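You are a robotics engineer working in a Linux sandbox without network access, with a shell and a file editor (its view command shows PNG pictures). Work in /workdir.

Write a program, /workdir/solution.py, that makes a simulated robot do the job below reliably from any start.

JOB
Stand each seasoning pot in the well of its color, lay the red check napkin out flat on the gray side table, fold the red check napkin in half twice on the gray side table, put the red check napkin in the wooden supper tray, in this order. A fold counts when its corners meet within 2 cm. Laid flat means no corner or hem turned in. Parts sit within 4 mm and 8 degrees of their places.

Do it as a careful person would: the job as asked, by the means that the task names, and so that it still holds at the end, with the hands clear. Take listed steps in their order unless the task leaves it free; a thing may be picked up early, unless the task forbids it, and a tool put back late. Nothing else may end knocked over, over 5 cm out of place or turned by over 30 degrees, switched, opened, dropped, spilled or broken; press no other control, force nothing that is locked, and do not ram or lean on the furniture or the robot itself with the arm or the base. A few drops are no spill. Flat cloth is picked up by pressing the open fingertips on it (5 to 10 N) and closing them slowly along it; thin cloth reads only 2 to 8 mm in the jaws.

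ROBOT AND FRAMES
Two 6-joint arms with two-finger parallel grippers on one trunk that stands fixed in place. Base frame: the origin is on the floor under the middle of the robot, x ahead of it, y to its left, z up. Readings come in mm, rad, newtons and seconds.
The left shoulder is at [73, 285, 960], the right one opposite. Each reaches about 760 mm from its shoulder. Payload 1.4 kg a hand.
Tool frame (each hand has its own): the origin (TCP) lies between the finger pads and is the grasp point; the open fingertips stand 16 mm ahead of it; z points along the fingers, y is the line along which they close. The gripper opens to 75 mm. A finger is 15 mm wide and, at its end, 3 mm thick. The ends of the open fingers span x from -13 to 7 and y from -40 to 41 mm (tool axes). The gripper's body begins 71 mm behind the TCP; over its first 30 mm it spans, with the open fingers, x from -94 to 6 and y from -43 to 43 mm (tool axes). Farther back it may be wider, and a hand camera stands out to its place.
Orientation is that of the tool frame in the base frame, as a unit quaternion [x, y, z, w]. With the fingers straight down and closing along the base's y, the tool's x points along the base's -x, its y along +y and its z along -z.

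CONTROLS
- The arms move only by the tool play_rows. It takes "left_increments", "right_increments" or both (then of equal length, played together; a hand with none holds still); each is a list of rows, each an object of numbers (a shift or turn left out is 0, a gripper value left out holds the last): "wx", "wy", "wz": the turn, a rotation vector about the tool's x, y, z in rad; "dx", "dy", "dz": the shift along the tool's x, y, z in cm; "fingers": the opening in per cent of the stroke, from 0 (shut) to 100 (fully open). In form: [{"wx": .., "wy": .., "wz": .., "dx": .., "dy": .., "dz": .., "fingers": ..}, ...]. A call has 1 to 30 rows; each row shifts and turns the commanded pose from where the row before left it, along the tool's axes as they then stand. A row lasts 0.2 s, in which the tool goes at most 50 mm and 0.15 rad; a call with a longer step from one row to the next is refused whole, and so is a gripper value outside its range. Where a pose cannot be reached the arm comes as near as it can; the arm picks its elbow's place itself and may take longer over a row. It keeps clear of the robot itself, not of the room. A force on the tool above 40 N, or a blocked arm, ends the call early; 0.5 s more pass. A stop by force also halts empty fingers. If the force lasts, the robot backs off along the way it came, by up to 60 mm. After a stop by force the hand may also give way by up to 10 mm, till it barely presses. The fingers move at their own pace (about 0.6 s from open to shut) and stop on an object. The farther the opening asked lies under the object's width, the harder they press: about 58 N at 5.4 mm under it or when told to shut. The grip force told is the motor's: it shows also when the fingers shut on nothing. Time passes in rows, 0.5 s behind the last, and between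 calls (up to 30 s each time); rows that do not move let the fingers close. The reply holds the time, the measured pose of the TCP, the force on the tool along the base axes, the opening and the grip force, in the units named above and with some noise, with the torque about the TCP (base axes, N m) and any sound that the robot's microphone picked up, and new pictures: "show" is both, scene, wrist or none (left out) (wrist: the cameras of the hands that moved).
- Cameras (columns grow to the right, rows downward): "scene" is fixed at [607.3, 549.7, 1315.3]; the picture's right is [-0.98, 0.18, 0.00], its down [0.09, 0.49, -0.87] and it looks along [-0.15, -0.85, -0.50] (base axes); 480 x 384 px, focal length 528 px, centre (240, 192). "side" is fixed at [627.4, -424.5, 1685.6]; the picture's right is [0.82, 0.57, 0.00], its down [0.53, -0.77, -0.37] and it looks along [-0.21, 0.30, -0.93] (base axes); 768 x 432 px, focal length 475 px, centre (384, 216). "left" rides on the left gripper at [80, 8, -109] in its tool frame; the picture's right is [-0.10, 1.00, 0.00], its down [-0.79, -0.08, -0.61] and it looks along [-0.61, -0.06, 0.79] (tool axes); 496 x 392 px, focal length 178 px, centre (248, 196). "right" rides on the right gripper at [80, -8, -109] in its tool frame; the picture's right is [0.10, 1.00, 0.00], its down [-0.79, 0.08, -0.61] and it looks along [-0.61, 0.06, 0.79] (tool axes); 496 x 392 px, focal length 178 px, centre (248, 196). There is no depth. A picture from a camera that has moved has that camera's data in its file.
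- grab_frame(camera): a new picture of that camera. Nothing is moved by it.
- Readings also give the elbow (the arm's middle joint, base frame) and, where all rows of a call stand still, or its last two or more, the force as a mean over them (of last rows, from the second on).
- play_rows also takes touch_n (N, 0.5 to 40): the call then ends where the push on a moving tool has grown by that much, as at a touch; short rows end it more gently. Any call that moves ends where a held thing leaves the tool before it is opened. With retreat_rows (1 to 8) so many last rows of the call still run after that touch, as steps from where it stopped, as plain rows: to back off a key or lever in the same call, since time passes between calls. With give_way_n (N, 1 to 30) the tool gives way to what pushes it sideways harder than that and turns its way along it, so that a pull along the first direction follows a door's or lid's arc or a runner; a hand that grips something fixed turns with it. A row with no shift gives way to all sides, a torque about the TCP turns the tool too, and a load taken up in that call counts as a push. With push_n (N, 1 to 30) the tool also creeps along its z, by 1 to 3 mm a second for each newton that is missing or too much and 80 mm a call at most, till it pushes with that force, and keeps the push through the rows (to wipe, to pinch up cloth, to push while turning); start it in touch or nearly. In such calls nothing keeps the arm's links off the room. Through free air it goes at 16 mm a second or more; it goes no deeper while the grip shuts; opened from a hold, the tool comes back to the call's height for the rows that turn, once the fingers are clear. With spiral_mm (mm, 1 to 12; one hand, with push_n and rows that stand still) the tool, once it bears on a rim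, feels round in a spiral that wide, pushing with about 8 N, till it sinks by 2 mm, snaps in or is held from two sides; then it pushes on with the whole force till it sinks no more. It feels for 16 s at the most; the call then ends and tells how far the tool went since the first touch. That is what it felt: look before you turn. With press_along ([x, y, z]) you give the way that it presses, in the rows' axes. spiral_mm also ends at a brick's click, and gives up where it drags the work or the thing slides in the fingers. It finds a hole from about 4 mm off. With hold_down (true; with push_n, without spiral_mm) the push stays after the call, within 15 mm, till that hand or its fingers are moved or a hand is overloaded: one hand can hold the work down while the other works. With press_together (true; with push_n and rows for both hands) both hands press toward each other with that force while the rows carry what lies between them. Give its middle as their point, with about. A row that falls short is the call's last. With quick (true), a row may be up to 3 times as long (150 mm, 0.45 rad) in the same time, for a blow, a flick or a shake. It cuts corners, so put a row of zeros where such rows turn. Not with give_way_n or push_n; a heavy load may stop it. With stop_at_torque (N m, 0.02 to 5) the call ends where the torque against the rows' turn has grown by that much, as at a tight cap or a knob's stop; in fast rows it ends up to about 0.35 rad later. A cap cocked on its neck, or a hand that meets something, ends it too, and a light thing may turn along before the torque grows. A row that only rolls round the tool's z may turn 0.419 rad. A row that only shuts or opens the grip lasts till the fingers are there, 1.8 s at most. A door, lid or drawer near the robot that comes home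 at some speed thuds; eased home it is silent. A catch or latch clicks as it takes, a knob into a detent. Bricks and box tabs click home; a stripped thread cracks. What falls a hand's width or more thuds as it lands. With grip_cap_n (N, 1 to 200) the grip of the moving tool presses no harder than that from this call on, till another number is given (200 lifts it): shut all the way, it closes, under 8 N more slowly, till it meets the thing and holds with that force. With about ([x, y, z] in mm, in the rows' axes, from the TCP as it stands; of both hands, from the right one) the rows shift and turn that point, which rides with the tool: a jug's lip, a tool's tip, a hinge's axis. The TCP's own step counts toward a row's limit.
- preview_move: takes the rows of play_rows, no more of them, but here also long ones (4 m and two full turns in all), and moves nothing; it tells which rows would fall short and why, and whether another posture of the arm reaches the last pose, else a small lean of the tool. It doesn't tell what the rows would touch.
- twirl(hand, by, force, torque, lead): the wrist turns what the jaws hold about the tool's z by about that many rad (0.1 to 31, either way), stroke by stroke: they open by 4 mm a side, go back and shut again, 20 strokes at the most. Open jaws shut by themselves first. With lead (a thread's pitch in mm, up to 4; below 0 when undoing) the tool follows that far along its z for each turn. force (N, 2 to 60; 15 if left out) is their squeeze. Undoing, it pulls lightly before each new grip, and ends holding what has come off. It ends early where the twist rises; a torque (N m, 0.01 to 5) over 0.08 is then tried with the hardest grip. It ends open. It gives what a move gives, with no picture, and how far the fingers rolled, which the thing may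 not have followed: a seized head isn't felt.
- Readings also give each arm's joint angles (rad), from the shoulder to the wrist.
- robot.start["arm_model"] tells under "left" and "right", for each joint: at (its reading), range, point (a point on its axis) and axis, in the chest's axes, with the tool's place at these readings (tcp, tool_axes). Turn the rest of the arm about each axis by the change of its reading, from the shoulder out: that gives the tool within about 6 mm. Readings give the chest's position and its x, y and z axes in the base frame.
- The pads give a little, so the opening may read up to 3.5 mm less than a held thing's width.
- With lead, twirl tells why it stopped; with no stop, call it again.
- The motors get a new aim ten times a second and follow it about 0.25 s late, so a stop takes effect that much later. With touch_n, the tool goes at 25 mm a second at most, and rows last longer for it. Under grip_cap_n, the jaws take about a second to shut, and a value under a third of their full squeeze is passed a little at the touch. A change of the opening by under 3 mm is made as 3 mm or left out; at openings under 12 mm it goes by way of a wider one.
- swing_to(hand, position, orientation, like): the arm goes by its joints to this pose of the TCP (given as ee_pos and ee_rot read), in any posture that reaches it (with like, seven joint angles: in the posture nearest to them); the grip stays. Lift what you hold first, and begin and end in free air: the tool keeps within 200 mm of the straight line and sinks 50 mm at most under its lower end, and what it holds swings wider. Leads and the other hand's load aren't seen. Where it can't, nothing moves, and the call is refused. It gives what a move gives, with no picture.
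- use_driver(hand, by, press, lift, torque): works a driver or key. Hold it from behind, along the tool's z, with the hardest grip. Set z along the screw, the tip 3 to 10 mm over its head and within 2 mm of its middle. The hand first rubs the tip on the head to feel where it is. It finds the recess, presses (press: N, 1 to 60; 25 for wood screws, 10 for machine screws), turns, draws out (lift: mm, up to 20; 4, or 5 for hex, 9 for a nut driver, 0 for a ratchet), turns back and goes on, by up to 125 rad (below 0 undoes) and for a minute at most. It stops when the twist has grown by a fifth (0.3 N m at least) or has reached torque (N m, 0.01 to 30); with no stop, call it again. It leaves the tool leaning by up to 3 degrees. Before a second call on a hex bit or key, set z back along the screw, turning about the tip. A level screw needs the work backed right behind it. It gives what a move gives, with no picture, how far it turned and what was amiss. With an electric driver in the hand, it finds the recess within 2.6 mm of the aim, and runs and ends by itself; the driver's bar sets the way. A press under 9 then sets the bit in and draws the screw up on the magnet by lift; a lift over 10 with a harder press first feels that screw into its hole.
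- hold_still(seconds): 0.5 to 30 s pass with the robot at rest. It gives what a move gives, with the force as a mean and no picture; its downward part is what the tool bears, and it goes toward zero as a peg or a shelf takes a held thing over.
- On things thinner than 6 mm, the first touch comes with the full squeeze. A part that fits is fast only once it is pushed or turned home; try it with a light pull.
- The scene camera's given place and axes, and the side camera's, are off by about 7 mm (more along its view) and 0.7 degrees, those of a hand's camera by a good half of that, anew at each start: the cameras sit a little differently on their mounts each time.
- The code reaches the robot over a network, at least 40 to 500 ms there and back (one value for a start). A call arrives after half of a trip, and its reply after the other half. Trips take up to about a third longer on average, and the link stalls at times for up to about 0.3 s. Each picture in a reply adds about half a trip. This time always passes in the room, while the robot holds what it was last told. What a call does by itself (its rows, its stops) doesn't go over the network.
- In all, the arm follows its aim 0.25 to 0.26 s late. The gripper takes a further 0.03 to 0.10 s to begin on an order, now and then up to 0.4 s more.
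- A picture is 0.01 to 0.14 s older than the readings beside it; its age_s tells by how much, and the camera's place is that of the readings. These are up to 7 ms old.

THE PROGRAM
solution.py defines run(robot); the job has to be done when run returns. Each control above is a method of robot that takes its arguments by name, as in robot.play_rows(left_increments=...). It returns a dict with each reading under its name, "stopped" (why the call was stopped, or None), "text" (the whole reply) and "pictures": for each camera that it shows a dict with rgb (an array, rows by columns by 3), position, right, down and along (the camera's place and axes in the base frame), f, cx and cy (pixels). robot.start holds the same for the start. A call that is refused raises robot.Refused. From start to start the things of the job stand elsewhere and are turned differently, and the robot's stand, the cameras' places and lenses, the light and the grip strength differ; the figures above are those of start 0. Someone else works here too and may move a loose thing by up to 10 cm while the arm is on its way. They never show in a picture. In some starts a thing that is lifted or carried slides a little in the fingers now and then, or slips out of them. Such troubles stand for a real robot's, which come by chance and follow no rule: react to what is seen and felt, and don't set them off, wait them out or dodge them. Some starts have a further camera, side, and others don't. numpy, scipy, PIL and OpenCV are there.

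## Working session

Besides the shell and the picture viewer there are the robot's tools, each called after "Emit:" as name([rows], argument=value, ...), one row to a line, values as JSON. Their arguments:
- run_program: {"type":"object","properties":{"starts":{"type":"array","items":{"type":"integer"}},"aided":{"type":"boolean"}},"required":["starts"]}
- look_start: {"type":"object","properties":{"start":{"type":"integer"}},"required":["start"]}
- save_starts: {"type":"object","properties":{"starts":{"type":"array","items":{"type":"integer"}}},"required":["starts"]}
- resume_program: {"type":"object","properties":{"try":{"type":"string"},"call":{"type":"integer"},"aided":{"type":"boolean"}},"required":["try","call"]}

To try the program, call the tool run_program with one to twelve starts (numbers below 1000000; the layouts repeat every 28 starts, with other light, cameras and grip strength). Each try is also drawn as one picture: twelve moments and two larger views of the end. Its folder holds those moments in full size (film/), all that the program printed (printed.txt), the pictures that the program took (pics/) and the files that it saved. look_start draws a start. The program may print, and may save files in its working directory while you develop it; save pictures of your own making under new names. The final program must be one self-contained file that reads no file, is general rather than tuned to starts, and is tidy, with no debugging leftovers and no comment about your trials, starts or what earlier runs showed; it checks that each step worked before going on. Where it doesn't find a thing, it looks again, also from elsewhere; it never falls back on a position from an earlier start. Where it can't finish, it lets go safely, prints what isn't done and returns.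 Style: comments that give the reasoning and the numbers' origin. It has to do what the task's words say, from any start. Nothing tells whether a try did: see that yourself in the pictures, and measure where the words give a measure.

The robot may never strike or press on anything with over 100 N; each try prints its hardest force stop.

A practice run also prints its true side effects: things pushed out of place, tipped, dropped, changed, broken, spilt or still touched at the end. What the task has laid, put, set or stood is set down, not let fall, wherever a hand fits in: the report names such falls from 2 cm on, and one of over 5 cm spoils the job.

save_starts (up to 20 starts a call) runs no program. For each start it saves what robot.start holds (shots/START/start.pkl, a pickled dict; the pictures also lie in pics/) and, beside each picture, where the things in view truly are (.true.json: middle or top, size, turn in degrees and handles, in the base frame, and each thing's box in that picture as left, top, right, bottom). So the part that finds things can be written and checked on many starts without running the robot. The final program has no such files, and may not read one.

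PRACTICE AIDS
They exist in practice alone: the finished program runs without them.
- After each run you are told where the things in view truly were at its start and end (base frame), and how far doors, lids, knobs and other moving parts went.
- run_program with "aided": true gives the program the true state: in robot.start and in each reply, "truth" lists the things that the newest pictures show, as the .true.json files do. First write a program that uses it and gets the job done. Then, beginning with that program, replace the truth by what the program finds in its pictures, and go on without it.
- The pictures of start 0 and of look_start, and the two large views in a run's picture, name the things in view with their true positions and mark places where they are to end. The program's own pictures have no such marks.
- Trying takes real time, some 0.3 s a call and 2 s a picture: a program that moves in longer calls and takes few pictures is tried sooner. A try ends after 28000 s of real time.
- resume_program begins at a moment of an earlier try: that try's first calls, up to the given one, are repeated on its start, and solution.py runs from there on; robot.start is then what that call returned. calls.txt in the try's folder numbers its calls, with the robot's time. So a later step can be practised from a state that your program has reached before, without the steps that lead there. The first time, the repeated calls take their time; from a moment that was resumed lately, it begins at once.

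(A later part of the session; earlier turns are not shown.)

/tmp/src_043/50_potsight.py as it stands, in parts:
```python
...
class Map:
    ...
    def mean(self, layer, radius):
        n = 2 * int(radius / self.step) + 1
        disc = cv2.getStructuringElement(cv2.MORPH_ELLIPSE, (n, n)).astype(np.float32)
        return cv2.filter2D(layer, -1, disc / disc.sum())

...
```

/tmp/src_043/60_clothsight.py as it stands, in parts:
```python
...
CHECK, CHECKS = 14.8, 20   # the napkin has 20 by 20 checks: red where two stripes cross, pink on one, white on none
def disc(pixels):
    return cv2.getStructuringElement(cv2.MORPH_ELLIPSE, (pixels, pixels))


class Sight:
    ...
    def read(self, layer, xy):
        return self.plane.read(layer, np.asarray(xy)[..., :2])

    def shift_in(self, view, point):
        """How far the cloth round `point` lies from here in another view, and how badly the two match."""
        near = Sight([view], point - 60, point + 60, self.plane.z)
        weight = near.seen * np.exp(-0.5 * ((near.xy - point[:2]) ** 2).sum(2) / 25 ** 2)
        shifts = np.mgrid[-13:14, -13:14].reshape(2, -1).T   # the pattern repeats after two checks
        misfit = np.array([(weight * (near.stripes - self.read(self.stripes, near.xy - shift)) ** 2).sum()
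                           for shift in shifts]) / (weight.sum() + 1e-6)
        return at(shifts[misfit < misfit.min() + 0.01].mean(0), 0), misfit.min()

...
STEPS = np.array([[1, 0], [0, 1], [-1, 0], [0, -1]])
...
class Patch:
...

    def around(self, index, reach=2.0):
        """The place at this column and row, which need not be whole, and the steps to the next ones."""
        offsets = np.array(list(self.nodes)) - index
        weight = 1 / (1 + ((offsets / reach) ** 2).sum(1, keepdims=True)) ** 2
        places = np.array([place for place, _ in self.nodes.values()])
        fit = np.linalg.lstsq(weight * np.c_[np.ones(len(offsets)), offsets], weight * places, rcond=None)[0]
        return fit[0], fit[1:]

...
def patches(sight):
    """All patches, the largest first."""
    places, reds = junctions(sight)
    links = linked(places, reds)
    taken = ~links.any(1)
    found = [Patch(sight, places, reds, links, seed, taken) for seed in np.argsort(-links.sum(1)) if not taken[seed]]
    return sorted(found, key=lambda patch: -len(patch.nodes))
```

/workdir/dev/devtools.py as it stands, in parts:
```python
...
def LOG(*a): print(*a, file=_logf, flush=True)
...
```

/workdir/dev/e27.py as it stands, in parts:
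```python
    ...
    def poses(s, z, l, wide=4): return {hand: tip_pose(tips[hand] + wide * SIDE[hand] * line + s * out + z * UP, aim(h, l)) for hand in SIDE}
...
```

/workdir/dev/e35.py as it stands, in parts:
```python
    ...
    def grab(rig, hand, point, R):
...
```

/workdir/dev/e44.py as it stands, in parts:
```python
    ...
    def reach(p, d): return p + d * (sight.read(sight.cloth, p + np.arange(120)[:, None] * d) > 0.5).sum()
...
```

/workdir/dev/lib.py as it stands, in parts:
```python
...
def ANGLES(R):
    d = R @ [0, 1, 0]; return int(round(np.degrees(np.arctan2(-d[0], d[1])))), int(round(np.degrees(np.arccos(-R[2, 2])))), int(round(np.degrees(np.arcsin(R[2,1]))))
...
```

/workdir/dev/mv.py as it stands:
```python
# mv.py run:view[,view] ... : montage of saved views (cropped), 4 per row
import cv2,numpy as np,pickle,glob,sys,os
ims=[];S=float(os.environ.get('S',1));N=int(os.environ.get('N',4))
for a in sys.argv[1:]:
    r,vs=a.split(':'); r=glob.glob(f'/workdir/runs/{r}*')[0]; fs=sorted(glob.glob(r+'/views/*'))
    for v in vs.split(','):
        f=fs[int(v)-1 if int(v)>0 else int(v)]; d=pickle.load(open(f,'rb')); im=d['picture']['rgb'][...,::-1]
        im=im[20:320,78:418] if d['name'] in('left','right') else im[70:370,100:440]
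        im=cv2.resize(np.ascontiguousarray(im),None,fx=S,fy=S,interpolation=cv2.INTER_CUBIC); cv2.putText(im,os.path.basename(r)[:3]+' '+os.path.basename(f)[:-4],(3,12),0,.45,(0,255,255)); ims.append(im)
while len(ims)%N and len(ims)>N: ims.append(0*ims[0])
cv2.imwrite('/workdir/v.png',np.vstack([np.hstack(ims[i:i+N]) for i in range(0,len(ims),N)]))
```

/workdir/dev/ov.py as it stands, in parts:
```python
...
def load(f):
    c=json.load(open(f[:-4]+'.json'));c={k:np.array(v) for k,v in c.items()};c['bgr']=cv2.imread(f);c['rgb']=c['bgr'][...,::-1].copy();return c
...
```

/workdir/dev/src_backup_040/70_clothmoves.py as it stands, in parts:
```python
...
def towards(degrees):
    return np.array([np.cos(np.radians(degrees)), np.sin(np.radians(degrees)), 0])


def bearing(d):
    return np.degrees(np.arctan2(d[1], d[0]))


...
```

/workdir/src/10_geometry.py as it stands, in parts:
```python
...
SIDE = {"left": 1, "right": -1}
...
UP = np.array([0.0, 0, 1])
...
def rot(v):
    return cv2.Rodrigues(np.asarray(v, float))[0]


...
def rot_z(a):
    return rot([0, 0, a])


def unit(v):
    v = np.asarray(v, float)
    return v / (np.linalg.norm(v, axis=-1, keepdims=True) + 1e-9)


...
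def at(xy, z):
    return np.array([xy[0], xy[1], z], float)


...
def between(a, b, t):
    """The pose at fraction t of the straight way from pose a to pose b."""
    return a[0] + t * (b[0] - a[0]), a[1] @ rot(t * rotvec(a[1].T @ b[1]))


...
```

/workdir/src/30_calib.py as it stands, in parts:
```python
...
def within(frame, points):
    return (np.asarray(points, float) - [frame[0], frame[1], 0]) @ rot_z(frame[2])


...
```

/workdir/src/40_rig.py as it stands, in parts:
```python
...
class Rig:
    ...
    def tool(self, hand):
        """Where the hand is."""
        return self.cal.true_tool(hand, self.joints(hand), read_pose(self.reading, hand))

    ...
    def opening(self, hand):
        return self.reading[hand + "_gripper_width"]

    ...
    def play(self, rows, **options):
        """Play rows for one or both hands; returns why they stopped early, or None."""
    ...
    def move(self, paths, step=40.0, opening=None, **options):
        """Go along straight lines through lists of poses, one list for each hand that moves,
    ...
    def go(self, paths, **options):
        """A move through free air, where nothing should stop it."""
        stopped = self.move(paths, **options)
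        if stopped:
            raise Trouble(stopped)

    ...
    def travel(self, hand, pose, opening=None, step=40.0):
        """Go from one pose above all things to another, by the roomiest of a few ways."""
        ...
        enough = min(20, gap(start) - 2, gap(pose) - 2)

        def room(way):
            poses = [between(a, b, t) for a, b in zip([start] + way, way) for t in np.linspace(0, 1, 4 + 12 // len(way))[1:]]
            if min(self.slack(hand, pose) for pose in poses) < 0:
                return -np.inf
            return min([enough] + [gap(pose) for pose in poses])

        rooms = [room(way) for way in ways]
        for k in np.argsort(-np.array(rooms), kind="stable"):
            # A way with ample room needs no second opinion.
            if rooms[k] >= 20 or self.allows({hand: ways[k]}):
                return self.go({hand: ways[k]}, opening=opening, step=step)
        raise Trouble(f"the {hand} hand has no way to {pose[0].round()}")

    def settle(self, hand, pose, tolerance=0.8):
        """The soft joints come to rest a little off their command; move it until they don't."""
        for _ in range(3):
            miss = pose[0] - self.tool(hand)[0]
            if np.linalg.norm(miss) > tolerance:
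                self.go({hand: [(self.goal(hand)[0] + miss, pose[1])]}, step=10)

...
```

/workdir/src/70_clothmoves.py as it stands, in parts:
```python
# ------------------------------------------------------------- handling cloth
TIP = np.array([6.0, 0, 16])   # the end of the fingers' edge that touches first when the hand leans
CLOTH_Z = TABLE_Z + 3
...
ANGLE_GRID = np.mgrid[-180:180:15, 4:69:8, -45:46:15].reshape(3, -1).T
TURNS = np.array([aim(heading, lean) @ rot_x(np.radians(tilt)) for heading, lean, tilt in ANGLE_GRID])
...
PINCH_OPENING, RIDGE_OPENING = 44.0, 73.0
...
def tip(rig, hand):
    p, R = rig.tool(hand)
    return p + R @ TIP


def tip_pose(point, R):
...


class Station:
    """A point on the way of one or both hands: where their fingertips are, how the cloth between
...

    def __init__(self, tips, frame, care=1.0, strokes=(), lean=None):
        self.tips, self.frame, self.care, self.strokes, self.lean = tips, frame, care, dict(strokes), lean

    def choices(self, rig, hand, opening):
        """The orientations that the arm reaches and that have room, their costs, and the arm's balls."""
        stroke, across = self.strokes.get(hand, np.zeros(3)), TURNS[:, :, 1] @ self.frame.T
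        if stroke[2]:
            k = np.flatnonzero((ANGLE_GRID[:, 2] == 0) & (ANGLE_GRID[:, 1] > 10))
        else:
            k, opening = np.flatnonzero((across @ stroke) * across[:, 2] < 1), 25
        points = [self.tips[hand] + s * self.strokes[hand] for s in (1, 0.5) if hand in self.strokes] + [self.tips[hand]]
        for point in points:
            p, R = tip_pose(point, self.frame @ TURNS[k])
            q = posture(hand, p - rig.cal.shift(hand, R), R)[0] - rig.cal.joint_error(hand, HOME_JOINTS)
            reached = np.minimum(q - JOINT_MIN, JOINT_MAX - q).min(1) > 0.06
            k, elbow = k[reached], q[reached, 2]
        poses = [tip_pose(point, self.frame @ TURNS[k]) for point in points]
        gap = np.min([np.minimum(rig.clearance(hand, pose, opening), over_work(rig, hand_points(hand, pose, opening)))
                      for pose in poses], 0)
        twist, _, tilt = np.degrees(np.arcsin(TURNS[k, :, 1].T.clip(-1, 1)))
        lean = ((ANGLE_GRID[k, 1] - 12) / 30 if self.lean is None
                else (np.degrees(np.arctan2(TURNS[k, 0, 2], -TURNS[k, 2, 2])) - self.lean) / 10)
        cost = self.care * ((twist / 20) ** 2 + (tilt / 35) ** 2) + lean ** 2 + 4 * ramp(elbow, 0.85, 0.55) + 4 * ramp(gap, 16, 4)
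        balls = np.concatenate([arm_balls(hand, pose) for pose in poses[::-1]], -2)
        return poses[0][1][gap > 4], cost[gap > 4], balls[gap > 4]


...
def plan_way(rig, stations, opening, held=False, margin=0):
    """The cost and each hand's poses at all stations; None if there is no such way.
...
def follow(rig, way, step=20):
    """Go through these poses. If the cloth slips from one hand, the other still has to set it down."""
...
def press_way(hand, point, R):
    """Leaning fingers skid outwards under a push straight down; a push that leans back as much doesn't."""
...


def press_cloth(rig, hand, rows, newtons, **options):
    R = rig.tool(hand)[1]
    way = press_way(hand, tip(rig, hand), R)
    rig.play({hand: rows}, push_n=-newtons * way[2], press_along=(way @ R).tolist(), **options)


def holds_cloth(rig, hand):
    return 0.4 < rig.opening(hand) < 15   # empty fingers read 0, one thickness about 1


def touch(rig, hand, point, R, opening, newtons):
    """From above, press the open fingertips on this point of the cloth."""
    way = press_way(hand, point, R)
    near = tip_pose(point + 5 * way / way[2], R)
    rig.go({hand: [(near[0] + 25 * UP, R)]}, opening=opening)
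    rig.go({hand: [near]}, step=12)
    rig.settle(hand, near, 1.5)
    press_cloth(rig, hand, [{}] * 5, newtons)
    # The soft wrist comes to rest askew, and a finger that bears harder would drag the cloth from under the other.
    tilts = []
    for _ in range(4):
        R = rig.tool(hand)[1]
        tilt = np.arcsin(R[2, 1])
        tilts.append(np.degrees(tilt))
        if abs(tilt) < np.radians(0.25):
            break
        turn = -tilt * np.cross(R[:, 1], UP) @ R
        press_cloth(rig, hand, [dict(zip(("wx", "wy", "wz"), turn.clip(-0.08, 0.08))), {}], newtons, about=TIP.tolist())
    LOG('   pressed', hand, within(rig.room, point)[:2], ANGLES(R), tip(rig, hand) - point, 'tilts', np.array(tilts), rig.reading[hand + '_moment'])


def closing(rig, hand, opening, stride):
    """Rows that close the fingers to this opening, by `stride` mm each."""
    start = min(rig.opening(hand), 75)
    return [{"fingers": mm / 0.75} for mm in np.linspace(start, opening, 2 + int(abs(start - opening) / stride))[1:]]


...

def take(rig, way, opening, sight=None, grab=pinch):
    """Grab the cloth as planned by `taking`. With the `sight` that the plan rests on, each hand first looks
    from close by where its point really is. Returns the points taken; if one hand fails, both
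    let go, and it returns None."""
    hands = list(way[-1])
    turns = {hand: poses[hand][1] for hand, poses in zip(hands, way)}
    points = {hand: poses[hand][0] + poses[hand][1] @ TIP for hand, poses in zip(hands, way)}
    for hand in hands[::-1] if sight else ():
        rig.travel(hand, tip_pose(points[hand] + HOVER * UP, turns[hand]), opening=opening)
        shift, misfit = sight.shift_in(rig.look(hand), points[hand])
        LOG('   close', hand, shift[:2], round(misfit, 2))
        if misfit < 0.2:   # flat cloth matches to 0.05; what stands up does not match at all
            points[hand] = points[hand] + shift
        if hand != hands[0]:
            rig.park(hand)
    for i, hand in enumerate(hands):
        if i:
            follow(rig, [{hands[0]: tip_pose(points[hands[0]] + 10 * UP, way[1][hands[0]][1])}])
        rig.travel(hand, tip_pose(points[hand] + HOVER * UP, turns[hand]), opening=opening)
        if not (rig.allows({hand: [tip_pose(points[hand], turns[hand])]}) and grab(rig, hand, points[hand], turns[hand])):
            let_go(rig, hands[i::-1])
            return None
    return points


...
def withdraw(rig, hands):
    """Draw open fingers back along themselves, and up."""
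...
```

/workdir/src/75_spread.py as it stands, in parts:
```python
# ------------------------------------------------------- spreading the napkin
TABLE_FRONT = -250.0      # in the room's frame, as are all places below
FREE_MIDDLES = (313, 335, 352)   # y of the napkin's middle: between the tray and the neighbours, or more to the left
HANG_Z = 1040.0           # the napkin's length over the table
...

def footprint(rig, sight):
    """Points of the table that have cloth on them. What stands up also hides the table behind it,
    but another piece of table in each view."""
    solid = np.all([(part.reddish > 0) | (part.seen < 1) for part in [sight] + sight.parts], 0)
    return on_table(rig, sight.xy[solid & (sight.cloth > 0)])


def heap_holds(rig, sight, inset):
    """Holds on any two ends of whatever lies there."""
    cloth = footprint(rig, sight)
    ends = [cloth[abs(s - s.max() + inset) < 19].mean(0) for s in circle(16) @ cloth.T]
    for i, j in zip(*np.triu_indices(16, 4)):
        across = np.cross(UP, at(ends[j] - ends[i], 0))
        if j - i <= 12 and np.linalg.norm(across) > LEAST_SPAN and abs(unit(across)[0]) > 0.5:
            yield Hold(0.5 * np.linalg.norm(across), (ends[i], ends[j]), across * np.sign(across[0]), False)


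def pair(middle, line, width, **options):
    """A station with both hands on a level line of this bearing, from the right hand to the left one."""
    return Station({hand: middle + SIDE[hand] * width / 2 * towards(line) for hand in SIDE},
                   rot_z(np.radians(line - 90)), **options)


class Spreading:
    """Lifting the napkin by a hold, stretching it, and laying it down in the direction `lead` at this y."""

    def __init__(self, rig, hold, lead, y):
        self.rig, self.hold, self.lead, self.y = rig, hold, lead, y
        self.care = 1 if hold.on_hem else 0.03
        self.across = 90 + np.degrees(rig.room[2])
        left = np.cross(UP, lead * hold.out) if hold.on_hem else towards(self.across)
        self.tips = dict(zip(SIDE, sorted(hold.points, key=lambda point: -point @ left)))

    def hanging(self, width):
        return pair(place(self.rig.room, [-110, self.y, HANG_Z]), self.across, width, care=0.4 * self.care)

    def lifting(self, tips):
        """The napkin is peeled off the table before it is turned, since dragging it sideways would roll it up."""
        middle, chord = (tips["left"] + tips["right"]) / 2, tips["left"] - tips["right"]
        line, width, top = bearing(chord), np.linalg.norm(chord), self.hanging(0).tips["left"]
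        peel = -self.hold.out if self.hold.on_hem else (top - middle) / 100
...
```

```bash
cd /workdir; for d in runs/0[0-7]*; do [ -f $d/log.txt ] || continue; n=$(grep -c '^done' $d/log.txt); [ $n -gt 0 ] && echo $(basename $d) $n $(grep -c '^done.*False' $d/log.txt) $(sed '/^CLOTH/,$d' $d/log.txt | grep -c 'left the tool') $(sed '/^CLOTH/,$d' $d/log.txt | grep -c SOUND); done | awk '{t++; if($3>0||$4>0||$5>0) print} END{print t}'; sed '/^CLOTH/,$d' runs/042_start6/log.txt | cut -c1-170 | head -50
```

```text
016_start14 14 12 0 0
016_start17 9 5 0 0
016_start2 5 2 0 0
016_start24 5 1 0 0
016_start27 9 6 0 0
016_start30 6 2 0 0
016_start37 8 4 0 0
016_start7 11 8 1 0
017_start14 5 1 0 0
017_start40 5 1 0 0
017_start53 6 2 0 0
023_start16 5 1 0 0
039_start22 5 1 0 0
039_start25 5 1 0 0
039_start26 5 1 0 0
039_start3 1 0 1 0
039_start6 7 3 0 0
040_start12 5 1 0 0
040_start24 5 2 1 0
040_start6 7 3 0 0
040_start7 5 1 1 0
041_start12 6 2 0 0
041_start24 4 1 1 0
041_start6 10 8 0 0
042_start12 6 2 1 0
042_start26 5 1 0 0
042_start6 6 3 2 0
043_start1 5 1 0 0
043_start22 5 1 0 0
043_start24 5 1 0 0
043_start26 5 1 0 0
076_start106 5 1 0 0
76
survey {'green': [300.0, -172.0], 'red': [260.0, -238.0], 'black': [299.0, -385.0], 'white': [249.0, -318.0]}
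plan green [(0, 0), (0, 0)]
   STOP ['right'] stopped in row 6 (right hand): the held thing left the tool; the commanded pose is now the 60.9
done green True False 63.9
survey {'green': [303.0, -161.0], 'red': [260.0, -237.0], 'black': [298.0, -384.0], 'white': [249.0, -318.0]}
plan green [(0, 0), (0, 0)]
hover green true off [-0.8  0.5 -0.5] tilt 1 tray [ 3.9 -4.9]
   foot 755.2 [-1.1, 0.0, -0.8]
   foot 745.5 [-1.2, 1.1, 3.1]
done green True True 105.4
plan black [(45, 0), (0, 0)]
   STOP ['right'] stopped in row 5 (right hand): the held thing left the tool; the commanded pose is now the 117.1
done black True False 119.3
survey {'red': [260.0, -238.0], 'white': [249.0, -319.0]}
plan red [(45, 0), (-15, 0)]
hover red true off [ 0.2  0.2 -1.5] tilt 0 tray [ 3.9 -3.9]
   foot 754.5 [-0.2, 0.1, -0.7]
   foot 746.1 [-1.7, 0.6, 7.5]
done red True True 160.7
plan white [(60, 0), (0, 0)]
hover white true off [  0.2   0.5 -21.5] tilt 5 tray [ 3.5 -1.4]
   foot 764.0 [1.1, -0.5, 29.2]
hover white true off [  2.2  -0.5 -22.5] tilt 1 tray [ 4.  -2.7]
   foot 765.2 [1.3, -0.4, 30.6]
done white True False 218.9
survey {'white': [251.0, -314.0]}
plan white [(60, 0), (0, 0)]
hover white true off [ 4.2  0.5 -1.5] tilt 0 tray [ 3.7 -1.6]
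   foot 755.5 [-2.0, -0.5, -1.5]
   foot 746.8 [-1.1, -0.1, 4.6]
done white True True 260.8
survey {}
survey {}
survey {}
survey {}
survey {}
```

```bash
cd /workdir; python3 - <<'E'
import json,glob,numpy as np
for s in range(28):
    th={}
    for f in glob.glob(f'shots/{s}/pics/*.true.json'):
        for t in json.load(open(f))['things']:
            if 'centre' in t: th[t['name']]=t
    tr=np.array(th['wooden supper tray']['centre'][:2])
    print(s,[(np.array(th[c+' seasoning pot']['centre'][:2])-tr).round().astype(int).tolist() if c+' seasoning pot' in th else None for c in ('green','red','black','white')],(np.array(th['red check napkin']['centre'][:2])-tr).round().astype(int).tolist() if 'red check napkin' in th else None)
E
ls runs/076_start100; cat runs/042_start6/*.txt | grep -iv 'play_rows\|grab_frame\|preview' | grep -i 'fell\|fall\|slip\|tip\|drop' | head
```

```text
0 [[-120, 258], [-220, -77], [-149, 174], [-180, 28]] [-16, 337]
1 [[-199, 114], [-184, -50], [-171, 173], [-209, 31]] [-45, 263]
2 [[-219, 52], [-192, -113], [-220, 183], [-201, -48]] [33, 334]
3 [[-196, 65], [-187, -90], [-182, 158], [-166, 215]] [-77, 340]
4 [[-203, 45], [-222, -102], [-156, 273], [-205, -36]] [-14, 346]
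5 [[-187, 204], [-217, -94], [-197, 107], [-185, -8]] [-54, 342]
6 [[-183, 158], [-224, 93], [-186, -52], [-235, 14]] [-57, 343]
7 [[-238, 51], [-206, -6], [-181, 60], [-76, 161]] [-20, 279]
8 [[-190, 123], [-192, -3], [-169, 244], [-212, -64]] [31, 349]
9 [[-208, 76], [-192, -106], [-150, 205], [-184, -25]] [8, 302]
10 [[-138, 154], [-210, -119], [-202, 112], [-201, -53]] [-14, 330]
11 [[-123, 211], [-219, -115], [-189, 56], [-185, -36]] [-21, 269]
12 [[-58, 171], [-226, -73], [-202, 171], [-181, -11]] [-58, 317]
13 [[-211, 164], [-205, -57], [-72, 155], [-206, 12]] [12, 361]
14 [[-151, 287], [-196, -119], [-192, 83], [-196, -45]] [51, 350]
15 [[-184, 31], [-186, 164], [-220, 94], [-187, -30]] [-4, 338]
16 [[-132, 276], [-188, 16], [-158, 192], [-197, 271]] [-14, 358]
17 [[-112, 207], [-196, -104], [-2, 234], [-195, 166]] [-52, 304]
18 [[-203, 54], [-188, -102], [-172, 226], [-182, -27]] [-21, 269]
19 [[-123, 158], [-220, -94], [-164, 283], [-200, -15]] [-27, 293]
20 [[-32, 166], [-208, -113], [-196, 119], [-185, -3]] [-56, 345]
21 [[-147, 258], [-207, -58], [-215, 183], [-220, 32]] [-62, 321]
22 [[-182, 76], [-211, -113], [-95, 162], [-220, -16]] [-21, 292]
23 [[-219, 56], [-184, 122], [-119, 207], [-183, -79]] [30, 342]
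24 [[-229, 90], [-183, -112], [-163, 171], [-192, -29]] [-52, 356]
25 [[-199, 45], [-200, -48], [-84, 198], [-154, 231]] [-31, 305]
26 [[-197, 169], [-183, -45], [-181, 79], [-119, 155]] [15, 272]
27 [[-195, 176], [-186, -120], [-200, 21], [-146, 238]] [-7, 351]
cal.pkl
calls.txt
film
film.png
log.txt
pics
printed.txt
solution.py
views
```

```bash
cd /workdir; cat cache/specs; echo; cat runs/111_start108/log.txt | cut -c1-260;  cat runs/112_start108/log.txt | cut -c1-260; head -3 runs/109_start108/log.txt | cut -c1-250; python3 dev/mv.py 111:8,9,11,12
```

```text
[dict(half=3.7,N=8,stretch=0,narrow=24,stride=8,up=5,back=0.5), dict(half=3.7,N=8,stretch=0,narrow=18,stride=8,up=4,back=0.5)]

CLOTH
SPEC 0
{'half': 3.7, 'N': 8, 'stretch': 0, 'narrow': 24, 'stride': 8, 'up': 5, 'back': 0.5}
NAP before view 4 [[-219, 261, 741], [62, 266, 741], [66, 260, 741], [-222, 258, 745]] 0.48 756.0 sides [6, 281, 7, 288] t 618.7 real 16 call 0
cost 48.63887029664015 [[(-76, 36), (-90, 36), (-90, 20), (-90, 44), (-93, 26)], [(89, 36), (90, 36), (90, 52), (90, 54), (87, 39)]]
   close left [-5.7  2.5] 0.18
   pressed left [-73.7 389.1] (-76, 37) [-0.6 -0.8 -6.5] tilts [0.2] [0.03, 0.05, 0.0]
   close right [-4.5 13. ] 0.11
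   pressed right [-74.3 287.2] (90, 38) [6.4 3.9 2.1] tilts [-0.5 -0.4 -0.1] [-0.01, -0.29, -0.07]
   pressed w 72.0 71.8 tips [-74.4 387.9 737.5] [-68.  291.1 746.1] moved [[2, -1], [5, 6], [7, 12], [7, 0]] err out [4. 5.] in [11.  8.]
   ridge w 24.0 24.1 tips [-71.  383.9 735.9] [-65.3 294.1 745.1] moved [[31, 0], [-13, 3], [-13, 9], [36, 1]] err out [0. 5.] in [6. 8.]
   raised w 23.9 24.2 tips [-71.4 387.5 747.2] [-67.6 289.1 746.6] moved [[27, -2], [-15, -2], [-15, 3], [31, -1]] err out [1. 3.] in [6. 4.]
   shut w 2.4 8.6 tips [-72.  388.3 747.1] [-67.8 288.3 746.7] moved [[33, -6], [-21, -3], [-21, 2], [39, -5]] err out [-1.  0.] in [6. 2.]
NAP hang view 9 [[-299, 329, 743], [-273, 321, 751], [-262, 261, 790], [-284, 262, 794]] 0.1 933.0 sides [86, 28, 72, 22] t 665.2 real 139 call 0
NAP laid view 11 [[-193, 427, 741], [-189, 436, 741], [-111, 390, 741], [-116, 390, 741]] 0.2 805.0 sides [85, 10, 91, 5] t 690.3 real 211 call 0
CLOTH
SPEC 1
{'half': 3.7, 'N': 8, 'stretch': 0, 'narrow': 18, 'stride': 8, 'up': 4, 'back': 0.5}
NAP before view 4 [[-219, 261, 741], [62, 266, 741], [66, 260, 741], [-222, 258, 745]] 0.48 756.0 sides [6, 281, 7, 288] t 618.3 real 19 call 0
cost 48.19651330372169 [[(-76, 36), (-90, 36), (-90, 20), (-90, 44), (-93, 26)], [(89, 36), (90, 36), (90, 52), (90, 54), (87, 39)]]
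   close left [-5.5  2. ] 0.18
   pressed left [-74.  389.1] (-76, 37) [-1.1  0.5 -6.6] tilts [0.2] [0.05, 0.01, 0.04]
   close right [-4.5 12.5] 0.1
   pressed right [-74.8 287.1] (90, 38) [5.5 4.1 1.6] tilts [-0.6 -0.4 -0.3 -0.1] [-0.01, -0.27, -0.08]
   pressed w 72.0 71.8 tips [-75.  389.3 737.3] [-69.2 291.2 745.6] moved [[3, -1], [4, 6], [6, 12], [8, -1]] err out [1. 2.] in [9. 5.]
   ridge w 19.1 16.3 tips [-70.5 385.5 735.3] [-65.4 294.5 744.8] moved [[28, 6], [-16, 2], [-17, 7], [39, 4]] err out [0. 8.] in [11. 13.]
   raised w 16.2 16.6 tips [-69.4 387.1 747.8] [-66.2 290.2 746.4] moved [[25, 6], [-17, -3], [-19, 2], [35, 4]] err out [4. 8.] in [12. 13.]
   shut w 2.3 2.9 tips [-68.9 386.3 748.9] [-69.2 287.8 746.2] moved [[20, 15], [-28, -12], [-40, -16], [34, 10]] err out [18. 24.] in [21. 21.]
NAP hang view 9 [[-282, 276, 783], [-279, 262, 798], [-287, 251, 802], [-288, 271, 795]] 0.08 935.0 sides [14, 21, 14, 21] t 664.0 real 147 call 0
NAP laid view 11 [[-206, 273, 741], [-188, 257, 742], [-183, 243, 741], [-195, 262, 747]] 0.26 764.0 sides [17, 24, 15, 23] t 689.5 real 205 call 0
CLOTH
SPEC 0
{'half': 3.6, 'N': 8, 'stretch': 6, 'bias': (2, 19), 'rest': 5, 'b': 6, 'pin': 4, 'bite': 35, 'TN': 6, 'tilt': 25, 'H': 34}Traceback (most recent call last):
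  File "/workdir/dev/mv.py", line 7, in <module>
    f=fs[int(v)-1 if int(v)>0 else int(v)]; d=pickle.load(open(f,'rb')); im=d['picture']['rgb'][...,::-1]
      ~~^^^^^^^^^^^^^^^^^^^^^^^^^^^^^^^^^^
IndexError: list index out of range
```

View /workdir/v.png

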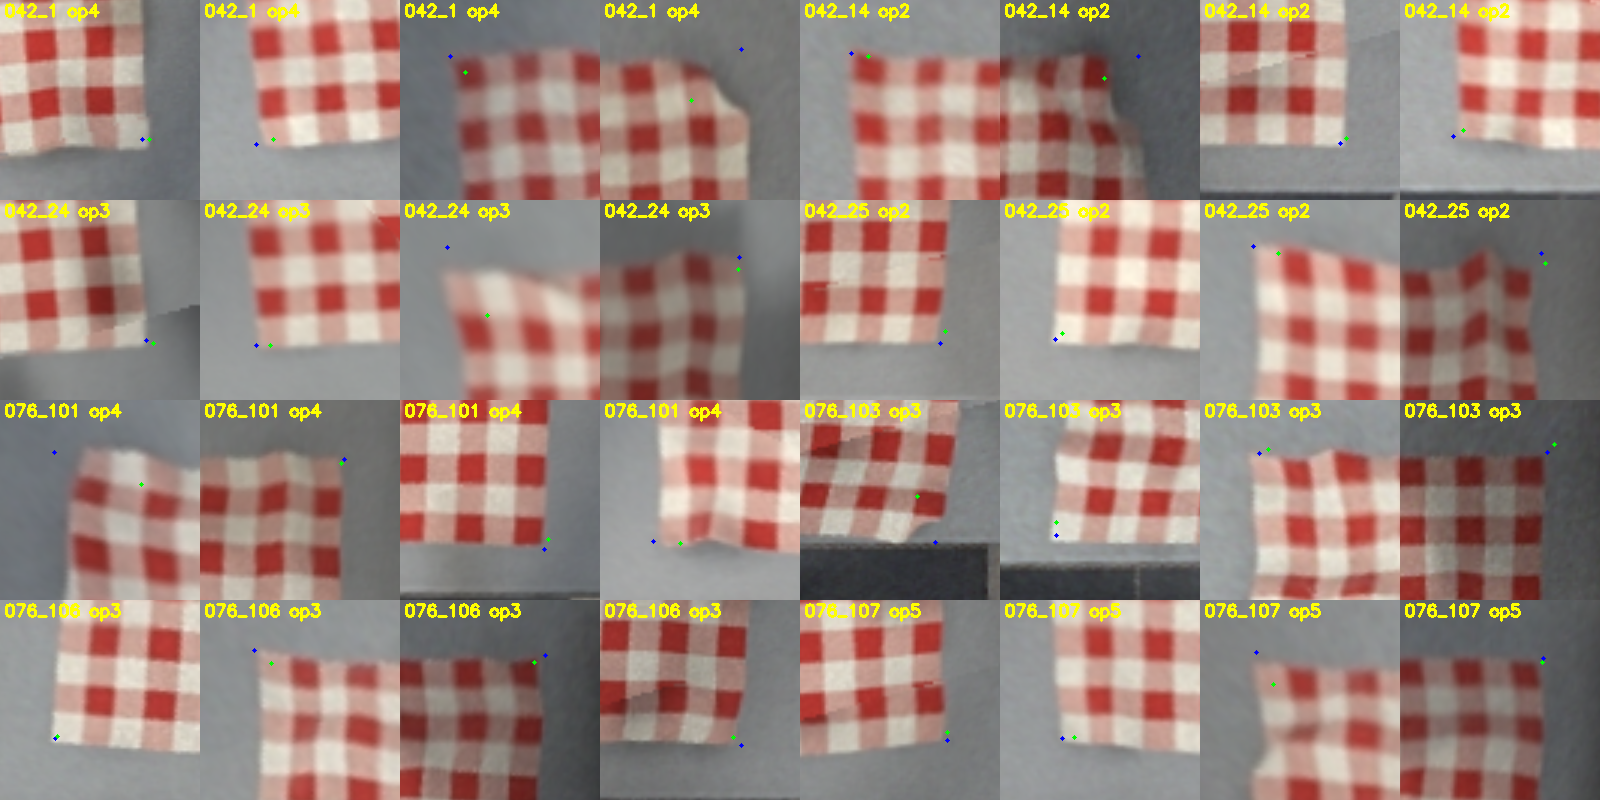

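```bash
cd /workdir; cp -r src dev/src_backup_112; python3 - <<'E'
import re
def sub(f, a, b, n=1):
    s = open(f).read(); assert s.count(a) >= 1, (f, a); open(f, 'w').write(s.replace(a, b) if n == 0 else s.replace(a, b, n))

# ---- rig: more ways
sub('src/40_rig.py', '''        rooms = [room(way) for way in ways]
        for k in''', '''        rooms = [room(way) for way in ways]
        while max(rooms) < min(enough, 4) and len(ways) < 80:
            p, R = between(start, pose, self.dice.uniform(0, 0.6))
            p = p + self.dice.normal(0, 70, 3)
            ways.append([(at(p, max(p[2], floor)), R @ rot(self.dice.normal(0, 0.25, 3))), pose])
            rooms.append(room(ways[-1]))
        for k in''')
sub('src/40_rig.py', "np.linspace(0, 1, 4 + 12 // len(way))[1:]]", "np.linspace(0, 1, 4 + 16 // len(way))[1:]]")

# ---- sight
sub('src/60_clothsight.py', '''    def shift_in(self''', '''    def reach(self, point, direction):
        """How far the napkin goes on from this point."""
        return (self.read(self.cloth, point[:2] + np.arange(0, 250, 0.5)[:, None] * unit(direction[:2])) > 0.5).sum() / 2

    def shift_in(self''')
sub('src/60_clothsight.py', '''    def around(self, index''', '''    def frame(self, heading):
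        """The middle's column and row, and the step that leads towards `heading`."""
        lines = self.lines()
        middle = (lines[:2] - lines[2:]) / 2
        return middle, STEPS[(STEPS @ self.around(middle, 5)[1] @ towards(heading)[:2]).argmax()]

    def steps_across(self, step):
        """The number of steps from the first line of junctions to the last one."""
        return self.lines()[STEPS @ step != 0].sum()

    def around(self, index''')
open('src/60_clothsight.py', 'a').write('''

def lies_flat(sight):
    """All checks have to show, the outermost ones too: a corner or hem that is turned in leaves bare table there."""
    if not sight.patches:
        return False
    patch, colour = sight.patches[0], np.log(np.maximum(cv2.blur(sight.rgb, (2, 2)), 1))
    if len(patch.nodes) < 345 or any(patch.steps_across(step) != CHECKS - 2 for step in STEPS[:2]):
        return False
    middle, half = patch.frame(0)[0], (CHECKS - 1) / 2
    for out, along in zip(STEPS, np.roll(STEPS, 1, 0)):
        for s in np.linspace(-half, half, CHECKS):
            point, steps = patch.around(middle + half * out + s * along)
            # Pink differs least from the table, by 0.22; the table from itself by up to 0.12.
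            if np.linalg.norm(sight.read(colour, point) - sight.read(colour, point + 18 * unit(out @ steps))) < 0.16:
                return False
    return True
''')

# ---- moves
f = 'src/70_clothmoves.py'
sub(f, '''strokes=(), lean=None):
        self.tips, self.frame, self.care, self.strokes, self.lean = tips, frame, care, dict(strokes), lean''', '''strokes=()):
        self.tips, self.frame, self.care, self.strokes = tips, frame, care, dict(strokes)''')
sub(f, '''        lean = ((ANGLE_GRID[k, 1] - 12) / 30 if self.lean is None
                else (np.degrees(np.arctan2(TURNS[k, 0, 2], -TURNS[k, 2, 2])) - self.lean) / 10)
''', '''        lean = (ANGLE_GRID[k, 1] - 12) / 30
''')
s = open(f).read()
a, b = s.index('def press_cloth'), s.index('def holds_cloth')
s = s[:a] + '''def press_cloth(rig, hands, rows, newtons, **options):
    """Play the same rows with these hands while they press on the table. Returns why they stopped early, or None."""
    turns = [rig.tool(hand)[1] for hand in hands]
    ways = [press_way(hand, tip(rig, hand), R) for hand, R in zip(hands, turns)]
    return rig.play({hand: rows for hand in hands}, push_n=-newtons * np.mean(ways, 0)[2],
                    press_along=unit(sum(way @ R for way, R in zip(ways, turns))).tolist(), **options)


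''' + s[b:]
a, b = s.index('def closing'), s.index('def take(')
s = s[:a] + '''def work_fingers(rig, hands, opening, stride, newtons=None):
    """Bring the fingers to this opening by `stride` mm a row, pressing on the table if `newtons` is given.
    Cloth that buckles between them may pass for a thing that has left them, which ends the call."""
    for _ in range(4):
        start = min(max(rig.opening(hand) for hand in hands), 75)
        rows = [{"fingers": mm / 0.75} for mm in np.linspace(start, opening, 2 + int(abs(start - opening) / stride))[1:]]
        if not (press_cloth(rig, hands, rows, newtons) if newtons else rig.play({hand: rows for hand in hands})):
            return


def pinch(rig, hand, point, R, inward):
    """Press the fingertips on the cloth, shut them and lift a little. True if they hold it.
    The second attempt is firmer, and is made `inward` of the first."""
    for again in (0, 1):
        touch(rig, hand, point + again * inward, R, PINCH_OPENING + 6 * again, 6 + 3 * again)
        work_fingers(rig, [hand], 0, 12, 6 + 3 * again)
        rig.move({hand: [tip_pose(tip(rig, hand) + 8 * UP, R)]}, step=10)
        LOG('   pinched', tip(rig, hand) - point, 'w', rig.opening(hand), 't', rig.reading['t'])
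        if holds_cloth(rig, hand):
            return True
    return False


''' + s[b:]
s = s.replace('press_cloth(rig, hand, [', 'press_cloth(rig, [hand], [')
s = s.replace('def take(rig, way, opening, sight=None, grab=pinch):\n    """Grab the cloth', 'def take(rig, way, sight=None, inward=np.zeros(3)):\n    """Pinch the cloth')
s = s.replace('turns[hand]), opening=opening)', 'turns[hand]), opening=PINCH_OPENING)').replace('grab(rig, hand, points[hand], turns[hand])', 'pinch(rig, hand, points[hand], turns[hand], inward)')
s += '''

def footprint(rig, sight):
    """Points of the table that have cloth on them. What stands up also hides the table behind it,
    but another piece of table in each view."""
    solid = np.all([(part.reddish > 0) | (part.seen < 1) for part in [sight] + sight.parts], 0)
    return on_table(rig, sight.xy[solid & (sight.cloth > 0)])


def on_table(rig, points):
    return points[within(rig.room, np.c_[points, 0 * points[:, 0]])[:, 0] > TABLE_FRONT + 14]


def swivel(rig, sight, centre, turn, goal):
    """Slide the napkin as it lies, so that `centre` comes to `goal` and it turns by so many degrees. The cloth
    clings to two shut fingertips, and its layers to each other, better than to the table. False if out of reach."""
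    inner = on_table(rig, sight.xy[cv2.erode(sight.cloth, disc(41), borderValue=0) > 0])
    plans = []
    for line in 90 - turn / 2 + np.array([0, 60, -60]) if len(inner) else ():
        pins = {hand: at(inner[(SIDE[hand] * inner @ towards(line)[:2]).argmax()], CLOTH_Z) for hand in SIDE}
        # Pins that lead the way keep the cloth from being pushed into folds.
        chord = pins["left"] - pins["right"]
        lag = sum(np.maximum(-(p - centre) @ unit(np.cross(UP, turn * chord)) * SIDE[hand], 0) for hand, p in pins.items())
        plan = np.linalg.norm(chord) > 110 and plan_way(rig, [
            Station({hand: centre + s * (goal - centre) + rot_z(np.radians(s * turn)) @ (p - centre) for hand, p in pins.items()},
                    rot_z(np.radians(bearing(chord) + s * turn)), 0.5) for s in np.linspace(0, 1, 7)], 10)
        if plan:
            plans.append(plan)
    way = cheapest(plans)
    if not way:
        return False
    depth = {}
    for hand, (p, R) in way[0].items():
        rig.travel(hand, (p + 70 * UP, R), opening=0)
        rig.go({hand: [(p + 8 * UP, R)]}, step=12)
        rig.settle(hand, (p + 8 * UP, R), 1.5)
        press_cloth(rig, [hand], [{}] * 6, 4)
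        depth[hand] = CLOTH_Z - tip(rig, hand)[2] + 5   # the arm's give makes a steady push of this
        rig.move({hand: [(p + 15 * UP, R)]}, step=10)
    LOG('   swivel', round(turn), [(within(rig.room, p + R @ TIP)[:2].round().tolist(), ANGLES(R)) for p, R in way[0].values()], depth)
    follow(rig, [{hand: (p - depth[hand] * UP, R) for hand, (p, R) in poses.items()} for poses in way], step=8)
    withdraw(rig, SIDE)
    return True


def cheapest(plans):
    plans = [plan for plan in plans if plan]
    LOG('   plans', [round(plan[0]) for plan in plans])
    return min(plans, key=lambda plan: plan[0])[1] if plans else None
'''
s = s.replace("TIP = np.array", "TABLE_FRONT = -250.0      # in the room's frame, as are all places below\nTIP = np.array", 1)
open(f, 'w').write(s)
E
grep -n "lag" src/70_clothmoves.py
```

```text
268:        lag = sum(np.maximum(-(p - centre) @ unit(np.cross(UP, turn * chord)) * SIDE[hand], 0) for hand, p in pins.items())
```

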